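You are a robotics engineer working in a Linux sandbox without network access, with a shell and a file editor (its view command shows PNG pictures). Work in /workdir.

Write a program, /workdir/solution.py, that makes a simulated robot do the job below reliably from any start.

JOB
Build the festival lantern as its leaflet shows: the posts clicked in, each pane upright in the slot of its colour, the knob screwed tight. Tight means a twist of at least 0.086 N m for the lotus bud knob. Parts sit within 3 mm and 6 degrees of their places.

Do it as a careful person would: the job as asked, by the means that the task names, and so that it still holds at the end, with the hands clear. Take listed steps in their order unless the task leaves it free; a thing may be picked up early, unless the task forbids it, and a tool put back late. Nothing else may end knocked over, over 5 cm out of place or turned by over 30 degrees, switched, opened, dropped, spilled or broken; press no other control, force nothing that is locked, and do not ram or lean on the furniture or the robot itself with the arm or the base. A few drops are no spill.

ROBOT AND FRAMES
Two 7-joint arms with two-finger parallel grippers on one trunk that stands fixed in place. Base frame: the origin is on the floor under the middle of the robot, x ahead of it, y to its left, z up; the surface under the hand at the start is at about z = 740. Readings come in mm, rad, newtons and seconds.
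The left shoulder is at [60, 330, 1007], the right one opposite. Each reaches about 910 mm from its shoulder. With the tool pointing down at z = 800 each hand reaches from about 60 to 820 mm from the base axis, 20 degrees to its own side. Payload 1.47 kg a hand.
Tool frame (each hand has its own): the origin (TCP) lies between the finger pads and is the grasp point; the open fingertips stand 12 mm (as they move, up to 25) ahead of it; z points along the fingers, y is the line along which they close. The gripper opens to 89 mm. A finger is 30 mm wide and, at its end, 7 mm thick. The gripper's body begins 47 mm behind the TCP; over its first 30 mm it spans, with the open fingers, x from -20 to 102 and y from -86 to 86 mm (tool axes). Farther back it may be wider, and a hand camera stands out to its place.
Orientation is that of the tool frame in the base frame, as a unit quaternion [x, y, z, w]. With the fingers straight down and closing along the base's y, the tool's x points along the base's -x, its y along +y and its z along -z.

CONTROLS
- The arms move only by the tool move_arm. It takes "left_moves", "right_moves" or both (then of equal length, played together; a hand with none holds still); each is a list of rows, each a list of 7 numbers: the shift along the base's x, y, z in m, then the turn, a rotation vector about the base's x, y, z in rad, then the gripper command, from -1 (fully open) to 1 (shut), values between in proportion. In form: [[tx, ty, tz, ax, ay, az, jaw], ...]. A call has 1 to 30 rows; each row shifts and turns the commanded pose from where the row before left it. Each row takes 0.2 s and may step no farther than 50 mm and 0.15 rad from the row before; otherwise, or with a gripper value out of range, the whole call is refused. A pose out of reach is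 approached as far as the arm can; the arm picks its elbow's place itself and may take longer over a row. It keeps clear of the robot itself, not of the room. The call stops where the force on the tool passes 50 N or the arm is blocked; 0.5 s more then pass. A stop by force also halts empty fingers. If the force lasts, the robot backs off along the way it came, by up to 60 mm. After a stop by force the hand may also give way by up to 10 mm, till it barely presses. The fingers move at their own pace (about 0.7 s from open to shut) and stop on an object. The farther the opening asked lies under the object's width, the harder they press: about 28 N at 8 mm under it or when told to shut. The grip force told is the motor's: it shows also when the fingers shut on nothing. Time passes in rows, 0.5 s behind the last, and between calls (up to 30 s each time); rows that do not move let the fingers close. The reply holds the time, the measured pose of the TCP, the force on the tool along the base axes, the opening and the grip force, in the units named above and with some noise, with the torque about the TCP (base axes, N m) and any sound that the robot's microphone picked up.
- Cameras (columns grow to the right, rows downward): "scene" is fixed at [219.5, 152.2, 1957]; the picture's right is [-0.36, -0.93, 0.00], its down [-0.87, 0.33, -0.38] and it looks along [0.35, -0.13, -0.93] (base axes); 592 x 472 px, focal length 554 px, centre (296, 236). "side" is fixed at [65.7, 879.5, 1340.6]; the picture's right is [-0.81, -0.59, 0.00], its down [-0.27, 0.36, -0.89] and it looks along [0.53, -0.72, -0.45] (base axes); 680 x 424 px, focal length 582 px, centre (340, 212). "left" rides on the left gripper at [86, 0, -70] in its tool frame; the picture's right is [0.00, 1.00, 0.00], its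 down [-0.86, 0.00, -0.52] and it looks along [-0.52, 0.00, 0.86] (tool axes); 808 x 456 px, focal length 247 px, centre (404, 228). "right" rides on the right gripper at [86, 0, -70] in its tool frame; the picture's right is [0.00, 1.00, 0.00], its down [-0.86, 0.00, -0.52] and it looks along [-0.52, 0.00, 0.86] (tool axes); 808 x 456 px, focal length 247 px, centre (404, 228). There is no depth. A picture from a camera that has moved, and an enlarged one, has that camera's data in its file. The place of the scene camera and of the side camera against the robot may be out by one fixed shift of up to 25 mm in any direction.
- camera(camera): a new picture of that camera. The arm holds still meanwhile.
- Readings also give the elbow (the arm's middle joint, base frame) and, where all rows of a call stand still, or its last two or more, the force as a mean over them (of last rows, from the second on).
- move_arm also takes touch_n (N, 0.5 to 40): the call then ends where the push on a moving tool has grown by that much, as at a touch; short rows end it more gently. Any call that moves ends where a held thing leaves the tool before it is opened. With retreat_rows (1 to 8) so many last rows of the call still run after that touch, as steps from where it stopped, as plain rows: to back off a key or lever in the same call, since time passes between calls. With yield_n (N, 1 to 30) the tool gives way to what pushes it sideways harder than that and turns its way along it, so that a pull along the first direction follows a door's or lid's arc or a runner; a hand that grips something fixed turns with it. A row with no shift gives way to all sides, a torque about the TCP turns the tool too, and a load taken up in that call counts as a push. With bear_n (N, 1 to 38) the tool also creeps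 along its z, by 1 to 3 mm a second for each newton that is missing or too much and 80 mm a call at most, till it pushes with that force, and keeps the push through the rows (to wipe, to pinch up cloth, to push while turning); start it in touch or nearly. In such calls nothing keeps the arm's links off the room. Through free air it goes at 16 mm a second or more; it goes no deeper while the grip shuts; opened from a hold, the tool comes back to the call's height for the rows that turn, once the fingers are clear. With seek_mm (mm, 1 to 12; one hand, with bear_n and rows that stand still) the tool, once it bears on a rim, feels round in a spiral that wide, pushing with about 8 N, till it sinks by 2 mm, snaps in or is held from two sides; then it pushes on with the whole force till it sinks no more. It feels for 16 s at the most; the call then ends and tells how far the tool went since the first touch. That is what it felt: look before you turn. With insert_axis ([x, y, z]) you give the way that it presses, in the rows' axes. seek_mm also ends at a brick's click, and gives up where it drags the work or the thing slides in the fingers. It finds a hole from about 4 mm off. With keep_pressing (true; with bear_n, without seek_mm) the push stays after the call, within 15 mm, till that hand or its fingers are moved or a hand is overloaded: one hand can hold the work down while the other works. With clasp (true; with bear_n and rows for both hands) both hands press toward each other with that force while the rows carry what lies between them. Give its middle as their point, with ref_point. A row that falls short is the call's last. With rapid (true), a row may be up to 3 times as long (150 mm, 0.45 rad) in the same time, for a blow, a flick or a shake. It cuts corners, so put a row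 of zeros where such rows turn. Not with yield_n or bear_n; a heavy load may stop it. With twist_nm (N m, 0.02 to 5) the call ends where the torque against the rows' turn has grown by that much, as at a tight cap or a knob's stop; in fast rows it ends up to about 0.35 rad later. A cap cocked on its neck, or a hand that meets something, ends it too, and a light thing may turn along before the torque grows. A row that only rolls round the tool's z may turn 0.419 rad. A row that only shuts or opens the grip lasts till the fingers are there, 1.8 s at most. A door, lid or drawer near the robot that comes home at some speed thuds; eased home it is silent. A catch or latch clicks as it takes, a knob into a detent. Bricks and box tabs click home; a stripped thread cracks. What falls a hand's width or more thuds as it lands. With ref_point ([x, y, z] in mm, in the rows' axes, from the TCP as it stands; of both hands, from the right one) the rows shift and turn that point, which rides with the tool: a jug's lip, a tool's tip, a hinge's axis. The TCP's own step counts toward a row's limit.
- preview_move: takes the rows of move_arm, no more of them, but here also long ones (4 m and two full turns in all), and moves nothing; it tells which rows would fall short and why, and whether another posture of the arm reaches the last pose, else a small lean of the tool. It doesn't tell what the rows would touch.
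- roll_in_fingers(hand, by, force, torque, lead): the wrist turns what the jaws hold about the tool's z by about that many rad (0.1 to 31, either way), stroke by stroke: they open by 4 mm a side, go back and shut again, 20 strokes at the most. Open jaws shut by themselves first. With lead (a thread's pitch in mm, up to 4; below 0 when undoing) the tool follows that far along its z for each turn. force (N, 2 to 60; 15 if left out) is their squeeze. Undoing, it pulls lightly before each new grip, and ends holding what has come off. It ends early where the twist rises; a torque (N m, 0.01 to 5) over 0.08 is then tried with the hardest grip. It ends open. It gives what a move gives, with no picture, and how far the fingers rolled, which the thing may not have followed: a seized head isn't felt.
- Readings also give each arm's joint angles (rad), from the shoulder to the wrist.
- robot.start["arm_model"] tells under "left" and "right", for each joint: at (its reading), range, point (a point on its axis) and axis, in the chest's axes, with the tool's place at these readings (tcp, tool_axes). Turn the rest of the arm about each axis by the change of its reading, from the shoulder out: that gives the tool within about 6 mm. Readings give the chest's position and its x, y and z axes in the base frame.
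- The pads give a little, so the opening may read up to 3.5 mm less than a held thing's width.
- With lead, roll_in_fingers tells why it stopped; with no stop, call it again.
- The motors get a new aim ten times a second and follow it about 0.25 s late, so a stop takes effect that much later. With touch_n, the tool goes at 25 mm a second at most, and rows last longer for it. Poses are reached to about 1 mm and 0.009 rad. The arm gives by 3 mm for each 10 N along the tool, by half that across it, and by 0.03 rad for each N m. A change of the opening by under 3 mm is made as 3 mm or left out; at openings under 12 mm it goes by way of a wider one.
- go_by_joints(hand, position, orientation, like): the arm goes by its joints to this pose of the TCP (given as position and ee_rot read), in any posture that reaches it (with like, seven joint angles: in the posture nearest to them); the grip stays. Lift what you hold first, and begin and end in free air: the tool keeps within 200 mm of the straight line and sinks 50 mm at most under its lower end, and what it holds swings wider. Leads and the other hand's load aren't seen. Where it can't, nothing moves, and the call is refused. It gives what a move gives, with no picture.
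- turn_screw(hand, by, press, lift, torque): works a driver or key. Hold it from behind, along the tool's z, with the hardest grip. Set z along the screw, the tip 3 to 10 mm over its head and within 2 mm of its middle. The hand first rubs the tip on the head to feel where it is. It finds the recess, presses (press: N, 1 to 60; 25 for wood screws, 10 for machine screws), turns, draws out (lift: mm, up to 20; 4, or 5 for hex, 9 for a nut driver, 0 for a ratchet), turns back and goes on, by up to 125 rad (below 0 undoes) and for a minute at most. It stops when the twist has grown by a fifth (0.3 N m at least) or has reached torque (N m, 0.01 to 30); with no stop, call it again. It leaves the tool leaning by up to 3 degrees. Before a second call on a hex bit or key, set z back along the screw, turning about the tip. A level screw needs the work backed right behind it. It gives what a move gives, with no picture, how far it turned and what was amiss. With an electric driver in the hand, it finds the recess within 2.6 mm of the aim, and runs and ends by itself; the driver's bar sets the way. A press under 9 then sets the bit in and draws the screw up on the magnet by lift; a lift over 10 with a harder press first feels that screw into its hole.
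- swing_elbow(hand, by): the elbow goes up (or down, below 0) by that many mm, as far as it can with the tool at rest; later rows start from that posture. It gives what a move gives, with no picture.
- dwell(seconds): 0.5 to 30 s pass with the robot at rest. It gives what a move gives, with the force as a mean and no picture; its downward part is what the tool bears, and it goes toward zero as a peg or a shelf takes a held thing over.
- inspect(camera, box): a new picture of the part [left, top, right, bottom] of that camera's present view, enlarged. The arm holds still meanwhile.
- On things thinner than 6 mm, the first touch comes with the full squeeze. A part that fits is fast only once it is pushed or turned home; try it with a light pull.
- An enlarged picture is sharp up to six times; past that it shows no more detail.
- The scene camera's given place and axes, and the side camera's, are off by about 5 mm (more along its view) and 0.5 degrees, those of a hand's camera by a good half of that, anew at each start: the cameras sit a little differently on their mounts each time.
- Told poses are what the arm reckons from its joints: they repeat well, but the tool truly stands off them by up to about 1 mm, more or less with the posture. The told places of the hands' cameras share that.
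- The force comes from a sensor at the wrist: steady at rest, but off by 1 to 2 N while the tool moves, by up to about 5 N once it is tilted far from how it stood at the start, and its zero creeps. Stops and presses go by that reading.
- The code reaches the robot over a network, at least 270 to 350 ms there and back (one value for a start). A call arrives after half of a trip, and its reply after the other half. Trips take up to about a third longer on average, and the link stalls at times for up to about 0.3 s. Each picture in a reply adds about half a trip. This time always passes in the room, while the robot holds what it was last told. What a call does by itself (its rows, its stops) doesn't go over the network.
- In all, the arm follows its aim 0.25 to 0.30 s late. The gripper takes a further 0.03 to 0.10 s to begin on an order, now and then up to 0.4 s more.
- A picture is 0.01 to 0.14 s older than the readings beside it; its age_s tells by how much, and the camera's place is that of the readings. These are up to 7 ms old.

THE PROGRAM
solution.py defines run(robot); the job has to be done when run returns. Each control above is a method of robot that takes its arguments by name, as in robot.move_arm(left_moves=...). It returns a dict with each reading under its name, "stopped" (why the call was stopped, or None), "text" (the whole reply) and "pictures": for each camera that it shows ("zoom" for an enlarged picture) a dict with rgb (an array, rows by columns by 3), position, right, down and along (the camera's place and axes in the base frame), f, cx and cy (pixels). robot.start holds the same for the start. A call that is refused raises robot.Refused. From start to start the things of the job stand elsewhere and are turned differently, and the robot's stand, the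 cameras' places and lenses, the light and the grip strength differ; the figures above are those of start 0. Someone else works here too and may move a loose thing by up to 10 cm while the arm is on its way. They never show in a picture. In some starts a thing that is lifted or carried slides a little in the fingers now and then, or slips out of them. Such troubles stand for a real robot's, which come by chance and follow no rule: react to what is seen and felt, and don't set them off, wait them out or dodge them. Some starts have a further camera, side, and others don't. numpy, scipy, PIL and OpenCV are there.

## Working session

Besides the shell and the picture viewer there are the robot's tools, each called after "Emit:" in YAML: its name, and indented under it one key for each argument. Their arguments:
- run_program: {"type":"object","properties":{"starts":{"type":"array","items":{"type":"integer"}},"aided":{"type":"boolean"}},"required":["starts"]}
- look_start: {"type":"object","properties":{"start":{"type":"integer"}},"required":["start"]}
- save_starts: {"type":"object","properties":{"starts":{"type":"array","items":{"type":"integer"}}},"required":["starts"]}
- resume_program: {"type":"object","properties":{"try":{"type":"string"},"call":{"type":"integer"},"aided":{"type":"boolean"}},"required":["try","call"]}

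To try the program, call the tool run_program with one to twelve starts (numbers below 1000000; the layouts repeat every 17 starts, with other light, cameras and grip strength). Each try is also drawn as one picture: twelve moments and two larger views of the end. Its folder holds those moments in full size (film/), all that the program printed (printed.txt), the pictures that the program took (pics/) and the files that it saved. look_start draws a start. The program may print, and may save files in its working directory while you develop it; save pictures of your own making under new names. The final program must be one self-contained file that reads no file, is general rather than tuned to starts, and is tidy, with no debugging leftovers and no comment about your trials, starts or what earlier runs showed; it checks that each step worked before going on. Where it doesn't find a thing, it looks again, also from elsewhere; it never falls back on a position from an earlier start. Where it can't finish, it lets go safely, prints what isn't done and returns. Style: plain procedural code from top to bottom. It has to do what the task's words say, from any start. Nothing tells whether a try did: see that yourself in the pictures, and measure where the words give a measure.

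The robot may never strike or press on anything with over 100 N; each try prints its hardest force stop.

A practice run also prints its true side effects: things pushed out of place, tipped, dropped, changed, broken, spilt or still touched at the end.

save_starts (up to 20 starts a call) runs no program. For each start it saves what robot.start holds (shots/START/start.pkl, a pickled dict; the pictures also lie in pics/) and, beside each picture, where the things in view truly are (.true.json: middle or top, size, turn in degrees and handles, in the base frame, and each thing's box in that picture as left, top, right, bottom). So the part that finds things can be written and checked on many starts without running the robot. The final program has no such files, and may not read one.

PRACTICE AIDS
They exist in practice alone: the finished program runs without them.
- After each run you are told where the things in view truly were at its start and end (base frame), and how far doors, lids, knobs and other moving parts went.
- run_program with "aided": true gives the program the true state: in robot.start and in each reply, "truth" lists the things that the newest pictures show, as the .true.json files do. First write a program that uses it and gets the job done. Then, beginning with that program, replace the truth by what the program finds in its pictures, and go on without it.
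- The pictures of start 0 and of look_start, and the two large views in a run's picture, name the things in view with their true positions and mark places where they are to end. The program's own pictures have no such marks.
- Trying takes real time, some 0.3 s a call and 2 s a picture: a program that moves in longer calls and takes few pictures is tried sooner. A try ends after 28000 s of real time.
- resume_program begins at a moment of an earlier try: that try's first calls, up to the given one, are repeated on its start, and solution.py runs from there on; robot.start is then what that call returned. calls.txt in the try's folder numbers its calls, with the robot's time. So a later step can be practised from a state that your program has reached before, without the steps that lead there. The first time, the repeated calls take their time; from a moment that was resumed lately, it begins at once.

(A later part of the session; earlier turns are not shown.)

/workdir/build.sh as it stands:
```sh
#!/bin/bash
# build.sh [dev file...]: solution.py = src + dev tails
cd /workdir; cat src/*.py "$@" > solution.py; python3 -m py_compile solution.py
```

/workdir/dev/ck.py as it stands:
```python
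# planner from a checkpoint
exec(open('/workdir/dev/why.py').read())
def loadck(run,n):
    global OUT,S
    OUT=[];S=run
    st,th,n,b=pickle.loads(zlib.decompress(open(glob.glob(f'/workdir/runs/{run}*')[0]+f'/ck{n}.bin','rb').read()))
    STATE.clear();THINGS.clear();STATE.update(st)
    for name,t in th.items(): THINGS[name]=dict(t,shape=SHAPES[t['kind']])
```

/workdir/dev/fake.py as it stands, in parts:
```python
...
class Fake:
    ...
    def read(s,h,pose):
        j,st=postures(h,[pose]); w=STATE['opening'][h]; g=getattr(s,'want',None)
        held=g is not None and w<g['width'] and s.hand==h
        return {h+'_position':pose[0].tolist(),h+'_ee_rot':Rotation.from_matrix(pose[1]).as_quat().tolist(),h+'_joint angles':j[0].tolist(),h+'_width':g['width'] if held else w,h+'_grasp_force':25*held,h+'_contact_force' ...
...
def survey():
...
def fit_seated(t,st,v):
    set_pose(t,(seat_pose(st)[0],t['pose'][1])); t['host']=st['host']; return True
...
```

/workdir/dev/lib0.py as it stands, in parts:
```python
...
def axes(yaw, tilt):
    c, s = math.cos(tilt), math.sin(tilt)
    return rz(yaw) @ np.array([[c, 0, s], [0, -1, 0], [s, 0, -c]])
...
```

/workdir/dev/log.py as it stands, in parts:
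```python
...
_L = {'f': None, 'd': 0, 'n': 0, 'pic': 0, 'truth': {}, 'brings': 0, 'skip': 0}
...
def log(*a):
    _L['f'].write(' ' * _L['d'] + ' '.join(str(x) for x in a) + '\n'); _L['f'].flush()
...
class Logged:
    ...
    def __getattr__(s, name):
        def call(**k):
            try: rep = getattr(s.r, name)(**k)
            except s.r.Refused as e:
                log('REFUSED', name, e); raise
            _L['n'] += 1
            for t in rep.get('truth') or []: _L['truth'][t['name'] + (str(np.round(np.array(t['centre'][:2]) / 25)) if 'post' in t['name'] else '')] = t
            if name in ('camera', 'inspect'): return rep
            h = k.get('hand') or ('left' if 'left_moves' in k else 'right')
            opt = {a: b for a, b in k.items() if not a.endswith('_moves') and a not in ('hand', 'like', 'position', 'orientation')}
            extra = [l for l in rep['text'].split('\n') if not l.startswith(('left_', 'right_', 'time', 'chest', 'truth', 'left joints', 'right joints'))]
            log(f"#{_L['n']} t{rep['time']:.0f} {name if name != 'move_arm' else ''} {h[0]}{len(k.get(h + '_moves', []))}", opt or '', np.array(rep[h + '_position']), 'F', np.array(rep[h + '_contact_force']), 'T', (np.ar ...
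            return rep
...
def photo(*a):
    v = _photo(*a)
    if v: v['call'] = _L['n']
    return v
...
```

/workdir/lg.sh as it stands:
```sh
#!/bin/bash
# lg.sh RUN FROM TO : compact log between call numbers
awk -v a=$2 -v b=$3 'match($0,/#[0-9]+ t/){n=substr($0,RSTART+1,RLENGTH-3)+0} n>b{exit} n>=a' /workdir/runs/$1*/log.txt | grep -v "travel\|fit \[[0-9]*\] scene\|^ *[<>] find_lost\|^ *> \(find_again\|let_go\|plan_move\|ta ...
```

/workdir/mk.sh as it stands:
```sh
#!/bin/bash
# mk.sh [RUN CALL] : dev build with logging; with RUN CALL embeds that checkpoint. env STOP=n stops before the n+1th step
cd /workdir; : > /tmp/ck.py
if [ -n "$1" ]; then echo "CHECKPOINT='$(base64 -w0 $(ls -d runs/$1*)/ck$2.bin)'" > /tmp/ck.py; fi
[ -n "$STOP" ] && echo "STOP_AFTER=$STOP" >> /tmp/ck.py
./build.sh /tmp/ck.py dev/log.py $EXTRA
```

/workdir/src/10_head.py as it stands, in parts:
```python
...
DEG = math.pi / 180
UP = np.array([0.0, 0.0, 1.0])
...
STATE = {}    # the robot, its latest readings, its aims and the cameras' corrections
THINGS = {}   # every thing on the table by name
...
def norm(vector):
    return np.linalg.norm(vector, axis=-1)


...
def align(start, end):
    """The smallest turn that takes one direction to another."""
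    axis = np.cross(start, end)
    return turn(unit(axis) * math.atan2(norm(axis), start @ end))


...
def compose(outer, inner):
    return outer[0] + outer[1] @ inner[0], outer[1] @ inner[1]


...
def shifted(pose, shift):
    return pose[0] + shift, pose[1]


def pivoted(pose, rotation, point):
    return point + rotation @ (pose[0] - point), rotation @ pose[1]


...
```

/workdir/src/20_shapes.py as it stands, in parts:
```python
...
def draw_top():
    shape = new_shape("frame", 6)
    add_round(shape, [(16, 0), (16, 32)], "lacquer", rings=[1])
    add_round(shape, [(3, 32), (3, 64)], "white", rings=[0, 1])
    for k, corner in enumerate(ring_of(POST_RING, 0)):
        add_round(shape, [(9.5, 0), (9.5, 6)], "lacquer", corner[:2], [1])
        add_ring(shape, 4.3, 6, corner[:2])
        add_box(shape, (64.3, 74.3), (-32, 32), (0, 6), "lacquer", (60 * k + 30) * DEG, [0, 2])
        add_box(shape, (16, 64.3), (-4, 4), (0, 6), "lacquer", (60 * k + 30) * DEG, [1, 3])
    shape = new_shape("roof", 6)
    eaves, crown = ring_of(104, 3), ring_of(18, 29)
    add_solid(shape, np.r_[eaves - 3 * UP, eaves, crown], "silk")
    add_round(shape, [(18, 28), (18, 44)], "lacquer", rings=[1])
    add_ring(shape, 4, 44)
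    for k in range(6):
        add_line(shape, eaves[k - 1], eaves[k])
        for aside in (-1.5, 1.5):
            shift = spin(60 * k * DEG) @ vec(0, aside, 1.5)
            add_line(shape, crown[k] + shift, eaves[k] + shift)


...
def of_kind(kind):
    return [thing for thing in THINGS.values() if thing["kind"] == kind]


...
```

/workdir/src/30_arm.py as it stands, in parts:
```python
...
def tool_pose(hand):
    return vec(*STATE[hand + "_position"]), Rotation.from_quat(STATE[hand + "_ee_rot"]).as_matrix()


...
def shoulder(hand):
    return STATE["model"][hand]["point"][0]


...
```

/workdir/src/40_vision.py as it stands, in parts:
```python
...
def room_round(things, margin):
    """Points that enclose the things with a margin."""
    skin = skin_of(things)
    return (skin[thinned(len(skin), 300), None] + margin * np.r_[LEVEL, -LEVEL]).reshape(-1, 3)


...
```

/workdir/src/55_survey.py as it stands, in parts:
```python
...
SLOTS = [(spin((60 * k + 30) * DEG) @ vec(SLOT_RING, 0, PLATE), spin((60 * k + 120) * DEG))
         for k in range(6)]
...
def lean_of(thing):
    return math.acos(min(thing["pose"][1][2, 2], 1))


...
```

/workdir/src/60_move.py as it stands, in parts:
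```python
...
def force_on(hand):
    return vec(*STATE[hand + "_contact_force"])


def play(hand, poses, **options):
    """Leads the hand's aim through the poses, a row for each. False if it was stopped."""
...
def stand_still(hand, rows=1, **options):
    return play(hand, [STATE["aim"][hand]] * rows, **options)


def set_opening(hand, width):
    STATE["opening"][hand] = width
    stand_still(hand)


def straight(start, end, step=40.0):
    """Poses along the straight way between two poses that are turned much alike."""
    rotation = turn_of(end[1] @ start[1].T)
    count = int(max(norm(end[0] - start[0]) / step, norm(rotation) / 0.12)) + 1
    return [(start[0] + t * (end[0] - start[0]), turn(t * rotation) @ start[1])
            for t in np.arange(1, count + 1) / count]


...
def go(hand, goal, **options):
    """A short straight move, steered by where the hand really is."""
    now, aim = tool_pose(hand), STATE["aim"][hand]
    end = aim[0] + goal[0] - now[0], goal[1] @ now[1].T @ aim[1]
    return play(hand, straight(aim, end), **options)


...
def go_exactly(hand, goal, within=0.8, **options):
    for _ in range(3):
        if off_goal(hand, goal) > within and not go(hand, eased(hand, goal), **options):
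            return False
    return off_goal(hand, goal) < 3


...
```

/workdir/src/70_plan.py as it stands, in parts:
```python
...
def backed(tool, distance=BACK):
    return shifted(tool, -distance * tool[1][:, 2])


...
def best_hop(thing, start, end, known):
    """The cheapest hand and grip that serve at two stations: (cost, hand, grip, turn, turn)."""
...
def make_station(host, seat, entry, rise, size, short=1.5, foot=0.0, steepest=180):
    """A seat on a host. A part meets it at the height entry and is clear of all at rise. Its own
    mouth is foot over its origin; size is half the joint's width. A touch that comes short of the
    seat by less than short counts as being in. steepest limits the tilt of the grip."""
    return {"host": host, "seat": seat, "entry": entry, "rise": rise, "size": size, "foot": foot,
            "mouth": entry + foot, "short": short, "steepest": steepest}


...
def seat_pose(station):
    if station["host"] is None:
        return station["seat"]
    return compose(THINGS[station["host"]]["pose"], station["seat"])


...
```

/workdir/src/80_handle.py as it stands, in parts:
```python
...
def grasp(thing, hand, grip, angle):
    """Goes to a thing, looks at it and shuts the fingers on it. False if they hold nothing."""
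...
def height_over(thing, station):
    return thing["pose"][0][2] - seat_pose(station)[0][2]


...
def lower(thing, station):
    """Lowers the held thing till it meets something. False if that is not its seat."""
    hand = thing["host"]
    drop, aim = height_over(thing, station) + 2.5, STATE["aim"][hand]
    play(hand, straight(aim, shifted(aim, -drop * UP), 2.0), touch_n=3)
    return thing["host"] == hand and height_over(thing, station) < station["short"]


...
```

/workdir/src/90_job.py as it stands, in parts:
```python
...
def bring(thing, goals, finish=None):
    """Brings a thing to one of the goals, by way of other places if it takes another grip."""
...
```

```bash
cd /workdir; for s in 0 12 7; do echo "== $s"; grep "LEAN\|> straighten\|> bring pane\|< straighten" runs/017_start$s/log.txt | cut -c1-90; done; W=170 ./lg.sh 017_start0 496 516 | sed 's/ T \[[^]]*\]//'
```

```text
== 0
> bring pane 2 [@base]
  LEAN held top-tool 0.1 top-seat 0.4 foot-seat 0.6
  LEAN open top-tool -2.7 top-seat -2.5 foot-seat -0.5
  LEAN swayed top-tool -2.5 top-seat -2.6 foot-seat 0.4
> straighten pane 2
< straighten True 
> bring pane 4 [@base]
  LEAN held top-tool 1.3 top-seat 1.1 foot-seat -0.4
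  LEAN open top-tool -7.9 top-seat -8.1 foot-seat 2.2
  LEAN swayed top-tool -8.0 top-seat -8.7 foot-seat 1.5
> straighten pane 4
  LEAN held top-tool 1.4 top-seat 1.6 foot-seat -0.0
  LEAN open top-tool -3.3 top-seat -3.0 foot-seat -2.2
  LEAN swayed top-tool 10.1 top-seat 10.2 foot-seat 0.1
< straighten False (3s)
== 12
> bring pane 5 [@base]
  LEAN held top-tool 1.2 top-seat 0.2 foot-seat -0.2
  LEAN open top-tool 4.7 top-seat 3.5 foot-seat -0.9
  LEAN swayed top-tool -1.5 top-seat -1.4 foot-seat -1.9
> straighten pane 5
  LEAN held top-tool -0.6 top-seat -0.3 foot-seat -0.2
  LEAN open top-tool -6.7 top-seat -6.2 foot-seat 1.0
  LEAN swayed top-tool 2.1 top-seat 2.7 foot-seat 1.3
  LEAN held top-tool -1.0 top-seat -0.6 foot-seat 1.5
  LEAN open top-tool 1.5 top-seat 0.5 foot-seat 1.3
  LEAN swayed top-tool 2.1 top-seat 1.7 foot-seat 3.1
< straighten True (5s)
> bring pane 3 [@base]
  LEAN held top-tool 1.1 top-seat 0.8 foot-seat -1.0
  LEAN open top-tool -8.0 top-seat -8.3 foot-seat 1.6
  LEAN swayed top-tool 1.2 top-seat 0.9 foot-seat -0.4
> straighten pane 3
< straighten True 
> bring pane 6 [@base]
  LEAN held top-tool 0.7 top-seat 0.1 foot-seat -0.2
  LEAN open top-tool 6.6 top-seat 6.0 foot-seat -0.6
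  LEAN swayed top-tool 8.9 top-seat 9.0 foot-seat -1.6
> straighten pane 6
  LEAN held top-tool 0.9 top-seat -0.2 foot-seat -0.1
  LEAN open top-tool 9.1 top-seat 8.2 foot-seat -0.6
  LEAN swayed top-tool 8.8 top-seat 9.5 foot-seat -0.7
< straighten False (2s)
== 7
> bring pane 2 [@base]
  LEAN held top-tool -0.8 top-seat -1.2 foot-seat 0.2
  LEAN open top-tool -0.8 top-seat -1.2 foot-seat -0.2
  LEAN swayed top-tool -15.7 top-seat -15.2 foot-seat -0.2
> straighten pane 2
< straighten True 
> bring pane 4 [@base]
  LEAN held top-tool 0.8 top-seat 0.1 foot-seat -0.0
  LEAN open top-tool -7.9 top-seat -9.0 foot-seat -0.0
  LEAN swayed top-tool -2.3 top-seat -2.1 foot-seat 0.3
  LEAN held top-tool -1.7 top-seat -1.9 foot-seat 0.6
  LEAN open top-tool 5.8 top-seat 6.0 foot-seat -2.5
  LEAN swayed top-tool 7.4 top-seat 7.3 foot-seat -3.7
> straighten pane 4
  LEAN held top-tool -1.0 top-seat -1.0 foot-seat 0.4
  LEAN open top-tool -10.1 top-seat -9.7 foot-seat 0.3
  LEAN swayed top-tool -9.5 top-seat -10.1 foot-seat -0.7
< straighten False (2s)
#497 t857 l30 [435.8 679. 1036.7] F [-0.2 0.2 -0.6] w 88.5 0.0 
#498 t858 l2 [419. 700.9 1040.4] F [0.3 0.2 0.1] w 88.5 0.0 
#499 t860 r3 [552.1 -27.2 935.3] F [-0.2 0. 0. ] w 16.8 0.2 
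fit [197] right base [509.6 -16.8 740.1] yaw 19.2 z [-0. -0.] moved [0.1 0.1 0.1] 0.1deg ev 0.87 0.62 397
fit [198] right pane 4 [578.3 -30.4 758. ] yaw -100.7 z [-6.6 1.2] moved [0.7 0.1 -0. ] 0.2deg ev 0.90 0.50 207
< look_at True 
#501 t862 r1 [558.9 -26.8 931. ] F [-0.7 0.2 -0.5] w 16.8 0.1 
#502 t865 r2 T5 [564.6 -28.1 871.2] F [-0.1 0.1 -0.1] w 16.8 0.0 
#503 t866 r1 [564.6 -28.2 871.3] F [-0.1 0.2 -0.1] w 5.1 26.6 
< grasp True 
#504 t868 r1 T8 [577.6 -29.9 871.5] F [-1.8 -1. 2.1] w 4.7 26.3 
#505 t869 r1 T8 [577.3 -29.9 871.5] F [-0.8 0.1 0.5] w 4.7 26.2 
#506 t870 r1 T8 [577.7 -30.8 871.8] F [-1.3 0.9 0. ] w 4.7 26.1 
> release pane 4 @base right
LEAN held top-tool 1.4 top-seat 1.6 foot-seat -0.0
#508 t872 r1 [577.8 -31. 871.7] F [0. -0.1 0. ] w 12.1 0.1 
LEAN open top-tool -3.3 top-seat -3.0 foot-seat -2.2
#510 t876 r13 [577.5 -31.1 872. ] F [-0.4 0. -0.1] w 12.1 0.0 
LEAN swayed top-tool 10.1 top-seat 10.2 foot-seat 0.1
#512 t878 r1 [577.4 -31. 871.9] F [-0.4 0. -0.2] w 16.8 0.1 
#513 t879 r2 [577.5 -31.1 936.6] F [-0.3 0.2 -0.3] w 16.8 0.1 
> fit_seated pane 4 @base [view:right view:left]
fit [199, 200] right base [510. -16.9 740.2] yaw 19.1 z [0. -0.1] moved [0.3 -0.1 0.2] 0.1deg ev 0.77 0.65 523
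fit [199, 200] right pane 4 [576.6 -32. 758.1] yaw -101.4 z [8.4 -1.6] moved [-1.1 -2.2 0. ] 0.9deg ev 0.51 0.35 259
< fit_seated False 
< release False 
< straighten False (3s)
#516 t887 r25 [419.3 -700.9 1040.3] F [-0.2 0.3 -0.1] w 16.8 0.1 
END leaflet [730.5 310.2 739.9] yaw 0.1 z [-0. 0.] None False None
END base [510. -16.9 740.2] yaw 19.1 z [0. -0.1] None False None
END roof [573.9 -524.3 740. ] yaw 30.6 z [-0. 0.] None False None
END frame [581.2 364.6 740. ] yaw -13.2 z [-0. -0.] None False None
END rack [715.5 -235. 740. ] yaw -85.0 z [-0. 0.] None False None
END block [642.2 163.1 740.4] yaw 11.3 z [0.1 0. ] None False None
END drum [511. -17.6 795.6] yaw 4.4 z [-0.3 -0.4] lamp False None
END lamp [510.2 -17.4 758.5] yaw 7.8 z [0.1 -0.2] base False None
END knob [390.5 269.8 740.1] yaw 64.7 z [-0. -0.] None False None
END post 1 [585.9 9.4 758.7] yaw 3.6 z [-0. 0.1] base False None
END pane 1 [628.5 -244.2 746. ] yaw -85.0 z [-0. 0.] rack False green
END post 2 [570.6 -69.1 758.5] yaw 4.4 z [0. 0.] base False None
END pane 2 [556.3 35.1 758.1] yaw 139.2 z [0.8 0.9] base False orange
END post 3 [525.2 61.7 758.7] yaw 4.1 z [0. 0.1] base False None
END pane 3 [698.1 -236.9 746. ] yaw -85.0 z [-0. 0.] rack False red
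END post 4 [494.8 -95.2 758.5] yaw -11.0 z [-0. 0.1] base False None
END pane 4 [576.6 -32. 758.1] yaw -101.4 z [8.4 -1.6] None True blue
END post 5 [449.5 35.5 758.5] yaw -10.8 z [0. 0.2] base False None
END pane 5 [768. -232.2 746. ] yaw -85.0 z [-0. 0.] rack False purple
END post 6 [434.7 -43.2 758.8] yaw 4.2 z [-0. 0.3] base False None
END pane 6 [803.6 -229.3 746.3] yaw -84.6 z [-0.4 0.1] rack False yellow
mount scene [-6.3 2.2 13.9] [0. 0.1 0.3]
mount right [-1.4 1.4 0.5] [-0.1 0.1 0.1]
mount left [1.4 3.1 3.2] [0. -0.2 0.1]
mount side [81. 26.7 -11.9] [0.2 -4.2 -2.4]
```

```bash
cd /workdir
cat > dev/x3.py <<'E'
def m_plain(h): set_opening(h,17)
def m_cage(h,w=8):
    set_opening(h,w); log('CAGEW',STATE[h+'_width']); stand_still(h,4); set_opening(h,17)
def m_cage7(h): m_cage(h,6.8)
def m_cageup(h):
    set_opening(h,8); stand_still(h,4); a=STATE['aim'][h]; play(h,straight(a,backed(a,22),3)); set_opening(h,17)
def m_unload(h):
    go(h,shifted(tool_pose(h),0.6*UP)); log('UNL',force_on(h)); set_opening(h,17)
def m_full(h): set_opening(h,40)
def steady(p,h): pass
def build():
    survey()
    pane=min(of_kind('pane'),key=lambda p:p['pose'][0][0])
    slot=min(SLOTS,key=lambda s:norm(compose(THINGS['base']['pose'],s)[0]-shoulder('right')))
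    st=make_station('base',slot,13.0,148,40); bring(pane,[st]); res={}
    _L['d']+=1
    M=[m_plain,m_cage,m_cageup,m_unload,m_full,m_cage7]
    for k in range(30):
        m=M[k%len(M)]
        pane.update(host='base',lost=False,station=st)
        here=make_station(None,pane['pose'],0,0,0); cost,*hop=best_hop(pane,here,here,{})
        if cost==math.inf or not grasp(pane,*hop[:3]): log('NOGRASP'); continue
        h=hop[0]; foot,axes=pane['pose']
        go_exactly(h,pivoted(tool_pose(h),align(axes[:,2],UP),foot),touch_n=8)
        go(h,shifted(tool_pose(h),4*UP)); f0=force_on(h); lower(pane,st); f=force_on(h)-f0; l0=lean_of(pane)/DEG; z=height_over(pane,st)
        pane['host']=None; m(h); go(h,backed(tool_pose(h),45)); stand_still(h,5)
        v=photo(h,room_round([pane],45)); ok=fit_seated(pane,st,[v])
        tr=min((t for t in STATE.get('truth') or [] if 'pane' in t['name']),key=lambda t:norm(np.array(t['centre'][:2])-foot[:2]),default=None)
        y=seat_pose(st)[1][:,1]; lean=pane['pose'][1][:,2]@y/DEG
        log('RES',m.__name__,f'lean {lean:.1f} held {l0:.1f} z {z:.1f} F {f@y:.1f} {f[2]:.1f}',ok,tr and round((np.array(tr['centre'])-seat_pose(st)[0])@y,1))
        res.setdefault(m.__name__,[]).append(round(lean))
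    print(res)
E
sed -i "s/            if name in ('camera', 'inspect'): return rep/            if name in ('camera', 'inspect'):\n                STATE['truth'] = rep.get('truth'); return rep/" dev/log.py
EXTRA=dev/x3.py ./mk.sh; cat shots/0/pics/*scene.true.json | head -c 600; W=170 ./lg.sh 017_start10 52 137 | sed 's/ T \[[^]]*\]//' | head -70
```

```text
{"time_s": 0.0, "things": [{"name": "lantern base", "centre": [665.0, -49.0, 756.0], "size": [216.0, 187.0, 32.0], "yaw": -99.0, "tilt": 0, "foot_top_z": [740.0, 772.0], "box": [265, 195, 356, 278]}, {"name": "lantern lamp", "centre": [495.0, -113.0, 790.0], "size": [30.0, 30.0, 100.0], "yaw": -7.0, "tilt": 0, "foot_top_z": [740.0, 840.0], "box": [358, 279, 373, 299]}, {"name": "shadow drum", "centre": [849.0, -13.0, 768.0], "size": [54.0, 54.0, 56.0], "yaw": -159.0, "tilt": 0, "foot_top_z": [740.0, 796.0], "box": [256, 157, 280, 187]}, {"name": "carp pane", "centre": [695.0, -237.0, 805.0], "#55 t120 l24 [720.4 218.4 833. ] F [0.1 -0.1 0. ] w 41.6 0.1 
fit [43] left knob [713.8 230.4 751.6] yaw -61.9 z [27. -50.4] moved [0.4 0.4 -0.4] 0.5deg ev 0.81 0.83 117
< look_at True 
#57 t121 l1 [720.5 217.7 826.7] F [-0.1 -0.2 -0.1] w 41.6 0.1 
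#58 t124 l2 T5 [722. 214.3 767.1] F [-0.1 -0.1 -0.2] w 41.6 0.1 
#59 t126 l1 T5 [722.8 213.5 767. ] F [0.2 0.1 0.1] w 41.6 0.1 
#60 t127 l1 T5 [722.8 213.4 767.1] F [-0.1 -0.2 -0.4] w 41.6 0.2 
#61 t129 l1 [722.8 213.4 767.1] F [0.1 -0.1 -0.3] w 26.7 27.3 
< grasp True 
#62 t130 l1 T6 [723.3 214.1 779.3] F [0.3 -0.3 -0.4] w 26.7 27.8 
< take True 
> put knob @None 0.00
#63 t138 l30 [515.4 534.3 860.5] F [-0.1 -0.1 -0.4] w 26.7 27.2 
#64 t140 l7 [482.4 556.8 783.1] F [0. -0.1 -0.6] w 26.7 26.9 
#65 t141 l1 [482.1 555.9 783. ] F [-0.1 -0.1 -0.2] w 26.7 27.2 
> lower knob @None
#66 t144 l10 T3 [482.8 555.6 767. ] F [0. 0. -0.1] w 26.7 27.5 STOP10 the force on the tool changed 
< lower True 
< put True 
> release knob @None left
#67 t145 l1 [482.8 555.6 767. ] F [0. 0.1 -0.4] w 42.1 0.1 
#68 t147 l2 [484.7 552.1 831.6] F [0. 0. -0.4] w 42.1 0.1 
fit [44] left knob [499.5 542.4 751.5] yaw 126.7 z [-34.8 45.3] moved [0.6 -1.2 -0.5] 1.4deg ev 0.82 0.84 116
< look_at True 
< release True 
> find base view:scene [664.7 -4.8 757.8] 140
< find True 
> find rack view:scene [653. -174.3 751. ] 140
< find True 
< plan_move [@None left grip60/26.6 6.22 4.97] 
> grasp knob left grip60/26.6 6.22
#73 t155 l9 [461.1 583.1 829.5] F [0.3 -0.1 -0.1] w 42.1 0.1 
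fit [56] left knob [499.1 543.3 751.9] yaw 127.0 z [-35. 45.2] moved [-0.4 0.9 -0.1] 0.3deg ev 0.82 0.76 90
< look_at True 
#75 t157 l1 [462.6 583.2 826.2] F [-0.2 -0.6 -0.2] w 42.1 0.1 
#76 t160 l2 T5 [481.3 564. 772. ] F [-0.2 0. 0.1] w 42.1 0.0 
#77 t163 l1 [481.2 564. 772.2] F [0. -0.3 -0.1] w 26.5 27.3 
< grasp True 
#78 t164 l1 T6 [481.3 563.3 783.6] F [0. -0.3 -0.5] w 26.5 0.2 
< take False 
> find base view:scene [664.7 -4.8 757.8] 140
< find True 
> find_seated knob scene
< find_seated False 
> find knob view:scene
< find True 
< plan_move [@None left grip60/26.6 0.07 4.97] 
> grasp knob left grip60/26.6 0.07
#83 t176 l30 [487.2 525.5 819.6] F [0.2 0. -0.5] w 42.1 0.0 
#84 t179 l9 [498.2 519.5 829.2] F [-0.2 0.1 -0.2] w 42.1 0.0 
fit [67] left knob [490.9 574.8 752.2] yaw -74.3 z [15.5 -55. ] moved [0.5 0. 0.2] 5.2deg ev 0.48 0.70 90
< look_at True 
#86 t181 l2 [499.9 521. 826.5] F [0.5 0.2 -0.1] w 42.1 0.1 
#87 t182 l1 [501.4 522.2 826.4] F [0.1 -0.1 -0.2] w 42.1 0.1 
#88 t185 l2 T5 [497.2 548.3 772.3] F [0.3 0. -0.2] w 42.1 0.1 
#89 t186 l1 T5 [496.7 548.8 772.1] F [0. -0.2 -0.3] w 42.1 0.0 
#90 t188 l1 [496.9 548.8 772.3] F [0.3 -0.4 -0.4] w 25.9 27.9 
< grasp True 
#91 t190 l1 T6 [496.9 548.4 784.5] F [0. 0. -0.4] w 25.9 27.9 
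< take True 
> put knob @None 4.97
#92 t198 l30 [456.9 -165.3 949.6] F [0.2 -1. -0.2] w 25.9 27.0 
#93 t201 l10 [380.9 -239. 782.1] F [0.2 -0.2 -0.5] w 25.9 27.5 
> lower knob @None
#94 t203 l9 T3 [380.9 -239.2 778.5] F [0.1 -0.2 0.1] w 25.9 27.3 STOP5 the force on the tool changed 
< lower False 
< put False 
> put_back knob @None
> put knob @None 0.00
#95 t211 l30 [537.8 473.5 949.6] F [0.1 -0.1 -0.4] w 25.9 27.2 
```

Emit:
run_program:
  starts: [0,7,2]
  aided: true

```text
start 0: the program ran to its end; ended at 263 s after 141 calls; force stops 0; side effects: lantern pane3 is still touched; picture: runs/018_start0/film.png
truly, at the start (base frame, mm): lantern base middle [665.0, -49.0, 756.0], turned -99.0 degrees; lantern lamp middle [495.0, -113.0, 790.0], turned -7.0 degrees; shadow drum middle [849.0, -13.0, 768.0], turned -159.0 degrees; carp pane middle [695.0, -237.0, 805.0], turned -85.0 degrees; star pane middle [800.0, -228.0, 805.0], turned -85.0 degrees; lotus pane middle [626.0, -243.0, 805.0], turned -85.0 degrees; moon pane middle [730.0, -234.0, 805.0], turned -85.0 degrees; hare pane middle [661.0, -240.0, 805.0], turned -85.0 degrees; drum pane middle [765.0, -231.0, 805.0], turned -85.0 degrees; top frame middle [579.0, 365.0, 772.0], turned 167.0 degrees; lantern roof middle [574.0, -524.0, 762.0], turned 31.0 degrees; lantern post middle [598.0, 175.0, 813.0], turned -79.0 degrees; lantern post middle [638.0, 183.0, 813.0], turned -79.0 degrees; lantern post middle [677.0, 191.0, 813.0], turned -79.0 degrees; lantern post middle [606.0, 136.0, 813.0], turned -79.0 degrees; lantern post middle [646.0, 144.0, 813.0], turned -79.0 degrees
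truly, at the end (base frame, mm): lantern base middle [665.0, -49.0, 756.0], turned -99.0 degrees; lantern lamp middle [495.0, -113.0, 790.0], turned -7.0 degrees; shadow drum middle [849.0, -13.0, 768.0], turned -159.0 degrees; carp pane middle [696.0, -237.0, 805.0], turned -85.0 degrees; star pane middle [800.0, -228.0, 805.0], turned -85.0 degrees; lotus pane middle [620.0, -103.0, 963.0], turned 142.0 degrees; moon pane middle [730.0, -234.0, 805.0], turned -85.0 degrees; hare pane middle [661.0, -240.0, 805.0], turned -85.0 degrees; drum pane middle [765.0, -231.0, 805.0], turned -85.0 degrees; top frame middle [579.0, 365.0, 772.0], turned 167.0 degrees; lantern roof middle [574.0, -524.0, 762.0], turned 31.0 degrees; lantern post middle [598.0, 175.0, 813.0], turned -79.0 degrees; lantern post middle [638.0, 183.0, 813.0], turned -79.0 degrees; lantern post middle [677.0, 191.0, 813.0], turned -79.0 degrees; lantern post middle [606.0, 136.0, 813.0], turned -79.0 degrees; lantern post middle [646.0, 144.0, 813.0], turned -79.0 degrees
survey ok #2-37 82s;  pane 1 FAILED #37-141 173s; {}
The lantern is built.
cpu 57s calls 141 time 263

start 7: the program ran to its end; ended at 446 s after 241 calls; force stops 0; side effects: none; picture: runs/018_start7/film.png
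truly, at the start (base frame, mm): lantern base middle [611.0, 42.0, 756.0], turned -78.0 degrees; lantern lamp middle [805.0, 9.0, 790.0], turned -93.0 degrees; shadow drum middle [922.0, -167.0, 768.0], turned -81.0 degrees; carp pane middle [642.0, -181.0, 805.0], turned -78.0 degrees; star pane middle [745.0, -160.0, 805.0], turned -78.0 degrees; lotus pane middle [574.0, -195.0, 805.0], turned -78.0 degrees; moon pane middle [677.0, -174.0, 805.0], turned -78.0 degrees; hare pane middle [608.0, -188.0, 805.0], turned -78.0 degrees; drum pane middle [711.0, -167.0, 805.0], turned -78.0 degrees; top frame middle [716.0, 426.0, 772.0], turned 89.0 degrees; lantern roof middle [676.0, -402.0, 762.0], turned 16.0 degrees; lantern post middle [674.0, 246.0, 813.0], turned -86.0 degrees; lantern post middle [714.0, 249.0, 813.0], turned -86.0 degrees; lantern post middle [754.0, 252.0, 813.0], turned -86.0 degrees; lantern post middle [677.0, 206.0, 813.0], turned -86.0 degrees; lantern post middle [717.0, 209.0, 813.0], turned -86.0 degrees
truly, at the end (base frame, mm): lantern base middle [610.0, 40.0, 756.0], turned -77.0 degrees; lantern lamp middle [805.0, 9.0, 790.0], turned -93.0 degrees; shadow drum middle [922.0, -167.0, 768.0], turned -81.0 degrees; carp pane middle [642.0, -181.0, 805.0], turned -78.0 degrees; star pane middle [745.0, -159.0, 805.0], turned -78.0 degrees; lotus pane middle [573.0, -192.0, 805.0], turned -78.0 degrees; moon pane middle [677.0, -174.0, 805.0], turned -78.0 degrees; hare pane middle [608.0, -188.0, 805.0], turned -78.0 degrees; drum pane middle [711.0, -166.0, 805.0], turned -78.0 degrees; top frame middle [716.0, 426.0, 772.0], turned 89.0 degrees; lantern roof middle [676.0, -402.0, 762.0], turned 16.0 degrees; lantern post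 middle [674.0, 246.0, 813.0], turned -86.0 degrees; lantern post middle [714.0, 249.0, 813.0], turned -86.0 degrees; lantern post middle [754.0, 252.0, 813.0], turned -86.0 degrees; lantern post middle [677.0, 206.0, 813.0], turned -86.0 degrees; lantern post middle [717.0, 209.0, 813.0], turned -86.0 degrees
survey ok #2-39 85s;  pane 1 FAILED #39-169 238s; {}
The lantern is built.
cpu 61s calls 241 time 445

start 2: the program ran to its end; ended at 828 s after 516 calls; force stops 0; side effects: none; picture: runs/018_start2/film.png
truly, at the start (base frame, mm): lantern base middle [527.0, -4.0, 756.0], turned 175.0 degrees; lantern lamp middle [723.0, -84.0, 790.0], turned 30.0 degrees; shadow drum middle [851.0, -113.0, 768.0], turned -71.0 degrees; carp pane middle [643.0, -163.0, 805.0], turned -92.0 degrees; star pane middle [748.0, -167.0, 805.0], turned -92.0 degrees; lotus pane middle [573.0, -160.0, 805.0], turned -92.0 degrees; moon pane middle [678.0, -164.0, 805.0], turned -92.0 degrees; hare pane middle [608.0, -161.0, 805.0], turned -92.0 degrees; drum pane middle [713.0, -166.0, 805.0], turned -92.0 degrees; top frame middle [524.0, 340.0, 772.0], turned 171.0 degrees; lantern roof middle [635.0, -391.0, 762.0], turned -34.0 degrees; lantern post middle [610.0, 205.0, 813.0], turned -90.0 degrees; lantern post middle [650.0, 205.0, 813.0], turned -90.0 degrees; lantern post middle [690.0, 205.0, 813.0], turned -90.0 degrees; lantern post middle [610.0, 165.0, 813.0], turned -90.0 degrees; lantern post middle [650.0, 165.0, 813.0], turned -90.0 degrees
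truly, at the end (base frame, mm): lantern base middle [533.0, 0.0, 756.0], turned 173.0 degrees; lantern lamp middle [723.0, -84.0, 790.0], turned 30.0 degrees; shadow drum middle [851.0, -113.0, 768.0], turned -71.0 degrees; carp pane middle [643.0, -163.0, 805.0], turned -92.0 degrees; star pane middle [748.0, -167.0, 805.0], turned -92.0 degrees; lotus pane middle [467.0, -27.0, 817.0], turned -67.0 degrees; moon pane middle [678.0, -164.0, 805.0], turned -92.0 degrees; hare pane middle [609.0, -161.0, 805.0], turned -92.0 degrees; drum pane middle [713.0, -166.0, 805.0], turned -92.0 degrees; top frame middle [524.0, 340.0, 772.0], turned 171.0 degrees; lantern roof middle [635.0, -391.0, 762.0], turned -34.0 degrees; lantern post middle [610.0, 205.0, 813.0], turned -90.0 degrees; lantern post middle [650.0, 205.0, 813.0], turned -90.0 degrees; lantern post middle [690.0, 205.0, 813.0], turned -90.0 degrees; lantern post middle [610.0, 165.0, 813.0], turned -90.0 degrees; lantern post middle [650.0, 165.0, 813.0], turned -90.0 degrees
survey ok #2-40 86s;  pane 6 ok #40-71 56s; {'m_plain': [-1, 0, 2, 1, 1], 'm_cage': [2, 1, 1, -3, 5], 'm_cageup': [0, 7, -4, 4, 2], 'm_unload': [-5, 1, 0, -1, 5], 'm_full': [4, 4, 6, 2, 0], 'm_cage7': [1, 1, -1, 0, -5]}
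The lantern is built.
cpu 62s calls 516 time 828
```

```bash
cd /workdir && grep "RES\|CAGEW\|NOGRASP" runs/018_start2/log.txt | cut -c1-100 | head -50; W=170 ./lg.sh 018_start0 37 75 | sed 's/ T \[[^]]*\]//' | head -60
```

```text
 RES m_plain lean -0.9 held 0.4 z -0.3 F -0.0 0.8 True 5.3
 CAGEW 8.0
 RES m_cage lean 2.1 held 0.6 z -0.3 F -0.5 1.1 True -0.1
 RES m_cageup lean -0.2 held 0.5 z 0.6 F -0.4 0.7 True 0.1
 RES m_unload lean -5.2 held 0.4 z -0.0 F 0.1 0.2 True -2.4
 RES m_full lean 4.3 held 0.0 z -0.1 F -0.1 0.3 False 1.6
 CAGEW 5.9
 RES m_cage7 lean 1.3 held 0.3 z 0.1 F 0.6 0.7 True -7.2
 RES m_plain lean 0.4 held 0.4 z -0.1 F 0.2 0.6 True 5.2
 CAGEW 8.0
 RES m_cage lean 1.3 held 0.4 z -0.8 F -0.2 1.1 True -6.7
 RES m_cageup lean 7.2 held 0.3 z -0.4 F 0.8 1.1 False 2.6
 RES m_unload lean 0.8 held 0.5 z -0.3 F 0.2 0.7 True -7.9
 RES m_full lean 4.0 held 0.3 z -0.3 F 0.4 0.9 True 0.8
 CAGEW 5.9
 RES m_cage7 lean 1.1 held 0.2 z -0.0 F 0.6 0.6 True 0.9
 RES m_plain lean 1.9 held 0.1 z -0.2 F 0.6 0.2 True -7.0
 CAGEW 8.0
 RES m_cage lean 0.5 held 0.4 z -0.4 F -0.4 0.3 True -0.3
 RES m_cageup lean -4.0 held 0.8 z -0.2 F -0.3 0.2 False -2.2
 RES m_unload lean 0.1 held 0.1 z -0.1 F 0.7 0.7 True -0.3
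 RES m_full lean 6.3 held 0.2 z 0.1 F 0.9 0.7 True 5.0
 CAGEW 5.9
 RES m_cage7 lean -0.8 held 0.3 z -0.2 F -0.1 0.7 True 6.0
 RES m_plain lean 1.4 held 0.3 z 0.0 F -0.1 0.7 True -7.9
 CAGEW 8.0
 RES m_cage lean -2.9 held 0.4 z -0.6 F 0.1 0.7 True -1.9
 RES m_cageup lean 4.0 held 0.3 z 0.0 F 0.2 0.5 True 1.1
 RES m_unload lean -0.8 held 0.2 z 0.0 F 0.2 0.6 True 6.1
 RES m_full lean 1.7 held 0.3 z -0.1 F -0.1 0.8 True -7.1
 CAGEW 5.9
 RES m_cage7 lean -0.1 held 0.1 z -0.8 F 0.3 0.1 True -0.9
 RES m_plain lean 1.0 held 0.3 z 0.3 F 1.3 1.1 True 0.4
 CAGEW 8.0
 RES m_cage lean 4.8 held 0.1 z -0.1 F 0.0 0.9 True 1.5
 RES m_cageup lean 2.1 held 0.3 z -0.3 F 0.1 0.7 True 1.1
 RES m_unload lean 5.0 held 0.2 z -0.2 F 0.8 0.6 False 2.4
 RES m_full lean -0.1 held 0.2 z -0.3 F -0.1 0.2 True -0.8
 CAGEW 5.9
 RES m_cage7 lean -4.6 held 0.4 z -0.1 F 0.4 0.8 True -3.1
#39 t101 r22 [625.5 -242.8 924.2] F [-0.2 -0.1 0. ] w 16.8 0.1 
fit [32] right rack [714.2 -235.5 740. ] yaw -85.0 z [0. 0.] moved [-0.4 0.3 -0. ] 0.1deg ev 0.88 0.41 267
fit [33] right pane 1 [627.3 -243.4 745.9] yaw -85.0 z [0. 0.1] moved [0.3 -0.9 -0.1] 0.2deg ev 0.99 0.75 251
< look_at True 
#41 t103 r1 [627. -242.8 920.4] F [0. 0.1 0. ] w 16.8 0.1 
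#42 t106 r2 T5 [627.3 -243.4 859.1] F [0.1 -0.1 0. ] w 16.8 0.1 
#43 t107 r1 [627.4 -243.4 859.5] F [0. 0. 0.1] w 4.7 26.5 
< grasp True 
#44 t109 r1 T6 [627.2 -243.3 887.4] F [-0.4 0.1 -0.4] w 4.7 26.9 
< take True 
> put pane 1 @base 0.00
#45 t115 r21 [621.2 -103.8 1020.3] F [0.1 -0.6 0.1] w 4.7 26.2 
> watch left pane 1 @base
#46 t120 l18 [596.2 123.9 1019.8] F [0.1 -0.3 -0.3] w 88.9 0.0 
< watch True 
fit [34, 35, 36] right pane 1 [621.4 -102.6 906.5] yaw 141.4 z [-0.1 -0.7] moved [0.4 1. 0.6] 0.6deg ev 0.99 0.69 589
fit [34, 35, 36] right base [666.6 -48.3 740.3] yaw 21.1 z [-0. -0.] moved [0.8 1.5 0.3] 0.1deg ev 0.91 0.69 1200
< look_at_joint True 
> insert pane 1 @base 3.14
#50 t122 r1 [622.7 -102.1 1020. ] F [-0.1 0.2 0.5] w 4.7 26.8 
#51 t128 r4 T5 [622.9 -102.7 890.4] F [0.1 -0.1 0.2] w 4.7 26.4 
fit [37, 38] right pane 1 [623.3 -103. 777.4] yaw 141.0 z [-0.2 0.1] moved [0.1 -0.1 -0.1] 0.1deg ev 0.97 0.64 429
fit [37, 38] right base [666.6 -49.2 740.5] yaw 21.1 z [0. -0.1] moved [-0. -0.8 0.5] 0.1deg ev 0.90 0.78 800
< look_at_joint True 
> enter pane 1 @base 3.14 [0. 0. 0.] [-0.1 0.2 0.5]
#54 t131 r1 [622.9 -102.3 888.4] F [-0.1 0.1 0.1] w 4.7 26.0 
#55 t132 r1 [623.1 -103.4 887.5] F [-0.1 0. 0.1] w 4.7 26.0 
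#56 t133 r1 [622.9 -103.4 887.5] F [0.2 -0.1 0. ] w 4.7 26.1 
#57 t134 r1 [623.3 -102.4 887.3] F [-0.2 0.1 0. ] w 4.7 26.4 
#58 t135 r1 [622.8 -103.2 885.8] F [-0.2 0.2 0. ] w 4.7 26.4 
#59 t136 r1 [623. -103.4 886.1] F [-0.2 0. 0.3] w 4.7 26.7 
#60 t137 r1 [622.8 -103.3 885.9] F [0. -0.1 0.1] w 4.7 26.4 
#61 t138 r1 [622.9 -103.5 886. ] F [-0.1 -0.1 0. ] w 4.7 26.8 
#62 t139 r1 [623.5 -103.6 885.3] F [-0.1 -0.1 0. ] w 4.7 26.5 
#63 t140 r1 [623.5 -103.6 885.3] F [0.2 -0.1 0.1] w 4.7 26.5 
#64 t141 r1 [623.1 -103.2 884. ] F [0. -0.2 0.1] w 4.7 26.5 
#65 t142 r1 [623.1 -103.2 882.9] F [-0.1 -0.2 0.2] w 4.7 26.2 
#66 t143 r1 [623.3 -103.4 881.3] F [0. 0. 0.3] w 4.7 26.3 
< enter True 
> lower pane 1 @base
#67 t145 r7 T3 [622.8 -102.6 871.5] F [0.2 -0.1 0.7] w 4.7 26.5 STOP7 the force on the tool changed 
< lower True 
< insert True 
< put True 
> release pane 1 @base right
#68 t146 r1 [622.8 -102.6 871.5] F [0.1 0. 0.4] w 16.8 0.0 
#69 t148 r2 [623. -102.5 937.4] F [0.1 -0.4 0.5] w 16.8 0.0 
> fit_seated pane 1 @base [view:right view:left]
fit [39, 40] right base [666.6 -48.2 740.1] yaw 21.1 z [0. -0.2] moved [0.1 0.9 -0.4] 0.1deg ev 0.94 0.73 800
fit [39, 40] right pane 1 [622. -104.4 759.7] yaw 140.8 z [6. 7.] moved [-1. -1.3 1.3] 1.3deg ev 0.63 0.48 450
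< fit_seated True 
< release False 
< plan_move [@base left grip30/5 3.14 0.00] 
> grasp pane 1 left grip30/5 3.14
#73 t156 r23 [419.5 -700.7 1039.8] F [0.2 -0.1 0.2] w 16.8 0.0 
#74 t161 l20 [611. -62.5 926.4] F [0.4 0. -0.2] w 16.8 0.1 
#75 t162 l1 [611.5 -61. 926.3] F [0.1 0.3 -0.3] w 16.8 0.0 
fit [46] left base [665.5 -49.9 739.8] yaw 21.0 z [0. 0.] moved [-0.1 0.3 -0.2] 0.1deg ev 0.88 0.69 400
fit [47] left pane 1 [622.2 -104. 757.6] yaw 140.6 z [4.1 5.1] moved [-0.2 0.2 -0.2] 0.5deg ev 1.00 0.85 66
< look_at True 
```

```bash
cd /workdir && python3 - <<'E'
s=open('dev/x3.py').read()
s=s.replace("for k in range(30):","for k in range(6):")
s=s.replace("pane['host']=None; m(h); go(h,backed(tool_pose(h),45)); stand_still(h,5)\n","""pane['host']=None; m(h); ser=[]; t0=STATE['time']; y=seat_pose(st)[1][:,1]
        def tr_():
            t=min((t for t in STATE.get('truth') or [] if 'pane' in t['name']),key=lambda t:norm(np.array(t['centre'][:2])-foot[:2]))
            ser.append(f"{STATE['time']-t0:.1f}:{(np.array(t['centre'])-seat_pose(st)[0])@y:.0f}/{t['tilt']}")
        tr_(); stand_still(h); tr_(); stand_still(h); tr_(); go(h,backed(tool_pose(h),45)); tr_()
        for i in range(14): stand_still(h,1 if i<10 else 15); tr_()
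        log('SER',m.__name__,*ser)
""")
open('dev/x3.py','w').write(s)
E
EXTRA=dev/x3.py ./mk.sh
```

```text
(no output)
```

Emit:
run_program:
  starts: [2]
  aided: true

```text
start 2: the program ran to its end; ended at 460 s after 248 calls; force stops 0; side effects: none; picture: runs/019_start2/film.png
truly, at the start (base frame, mm): lantern base middle [527.0, -4.0, 756.0], turned 175.0 degrees; lantern lamp middle [723.0, -84.0, 790.0], turned 30.0 degrees; shadow drum middle [851.0, -113.0, 768.0], turned -71.0 degrees; carp pane middle [643.0, -163.0, 805.0], turned -92.0 degrees; star pane middle [748.0, -167.0, 805.0], turned -92.0 degrees; lotus pane middle [573.0, -160.0, 805.0], turned -92.0 degrees; moon pane middle [678.0, -164.0, 805.0], turned -92.0 degrees; hare pane middle [608.0, -161.0, 805.0], turned -92.0 degrees; drum pane middle [713.0, -166.0, 805.0], turned -92.0 degrees; top frame middle [524.0, 340.0, 772.0], turned 171.0 degrees; lantern roof middle [635.0, -391.0, 762.0], turned -34.0 degrees; lantern post middle [610.0, 205.0, 813.0], turned -90.0 degrees; lantern post middle [650.0, 205.0, 813.0], turned -90.0 degrees; lantern post middle [690.0, 205.0, 813.0], turned -90.0 degrees; lantern post middle [610.0, 165.0, 813.0], turned -90.0 degrees; lantern post middle [650.0, 165.0, 813.0], turned -90.0 degrees
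truly, at the end (base frame, mm): lantern base middle [528.0, -4.0, 756.0], turned 175.0 degrees; lantern lamp middle [723.0, -84.0, 790.0], turned 30.0 degrees; shadow drum middle [851.0, -113.0, 768.0], turned -71.0 degrees; carp pane middle [642.0, -163.0, 805.0], turned -92.0 degrees; star pane middle [747.0, -167.0, 805.0], turned -92.0 degrees; lotus pane middle [471.0, -31.0, 817.0], turned -65.0 degrees; moon pane middle [677.0, -164.0, 805.0], turned -92.0 degrees; hare pane middle [607.0, -161.0, 805.0], turned -92.0 degrees; drum pane middle [712.0, -166.0, 805.0], turned -92.0 degrees; top frame middle [524.0, 340.0, 772.0], turned 171.0 degrees; lantern roof middle [635.0, -391.0, 762.0], turned -34.0 degrees; lantern post middle [610.0, 205.0, 813.0], turned -90.0 degrees; lantern post middle [650.0, 205.0, 813.0], turned -90.0 degrees; lantern post middle [690.0, 205.0, 813.0], turned -90.0 degrees; lantern post middle [610.0, 165.0, 813.0], turned -90.0 degrees; lantern post middle [650.0, 165.0, 813.0], turned -90.0 degrees
survey ok #2-38 83s;  pane 6 ok #38-68 55s; {'m_plain': [1], 'm_cage': [0], 'm_cageup': [6], 'm_unload': [-1], 'm_full': [2], 'm_cage7': [-2]}
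The lantern is built.
cpu 38s calls 248 time 460
```

```bash
cd /workdir && grep "RES\|SER\|NOGRASP" runs/019_start2/log.txt | cut -c1-300
```

```text
 SER m_plain 0.0:2/3 1.1:2/3 2.3:2/3 3.6:-8/7 4.7:-8/7 5.8:-8/7 6.9:-8/7 8.0:-8/7 9.1:-8/7 10.2:-8/7 11.3:-8/7 12.5:-8/7 13.6:-8/7 14.7:-8/7 18.6:-8/7 22.5:-8/7 26.5:-8/7 30.4:-8/7
 RES m_plain lean 0.8 held 0.3 z 0.1 F 0.0 0.4 True -7.6
 SER m_cage 0.0:-1/0 1.1:-1/0 2.3:-1/0 3.6:-1/0 4.7:-1/0 5.8:-1/0 6.9:-1/0 8.1:-1/0 9.1:-1/0 10.3:-1/0 11.4:-1/0 12.5:-1/0 13.6:-1/0 14.7:-1/0 18.6:-1/0 22.5:-1/0 26.4:-1/0 30.4:-1/0
 RES m_cage lean -0.1 held 0.3 z -0.2 F 0.2 1.2 True -0.7
 SER m_cageup 0.0:3/4 1.1:3/4 2.2:3/4 3.5:3/3 4.6:3/3 5.7:3/3 6.8:3/3 8.0:3/3 9.1:3/3 10.2:3/3 11.3:3/3 12.4:3/3 13.5:3/3 14.6:3/3 18.5:3/3 22.4:3/3 26.3:3/3 30.2:3/3
 RES m_cageup lean 5.9 held 0.1 z 0.2 F 0.3 0.6 False 2.5
 SER m_unload 0.0:-2/1 1.1:-2/1 2.3:-2/1 3.6:-2/1 4.7:-2/1 5.8:-2/1 6.9:-2/1 8.0:-2/1 9.1:-2/1 10.2:-2/1 11.3:-2/1 12.5:-2/1 13.6:-2/1 14.7:-2/1 18.6:-2/1 22.5:-2/1 26.4:-2/1 30.4:-2/1
 RES m_unload lean -1.0 held 0.2 z -0.2 F 0.1 0.5 True -1.3
 SER m_full 0.0:-8/7 1.2:-8/7 2.3:-8/7 3.6:-8/7 4.7:-8/7 5.8:-8/7 6.9:-8/7 8.1:-8/7 9.2:-8/7 10.3:-8/7 11.4:-8/7 12.5:-8/7 13.6:-8/7 14.7:-8/7 18.7:-8/7 22.6:-8/7 26.5:-8/7 30.4:-8/7
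 RES m_full lean 1.5 held 0.1 z -0.2 F 0.4 0.5 True -7.8
 SER m_cage7 0.0:-4/3 1.2:-4/3 2.3:-4/3 3.6:5/7 4.7:5/7 5.8:5/7 6.9:5/7 8.0:5/7 9.1:5/7 10.2:5/7 11.3:5/7 12.4:5/7 13.5:5/7 14.7:5/7 18.5:5/7 22.4:5/7 26.3:5/7 30.2:5/7
 RES m_cage7 lean -1.9 held 0.2 z -0.8 F -0.1 0.6 True 5.1
```

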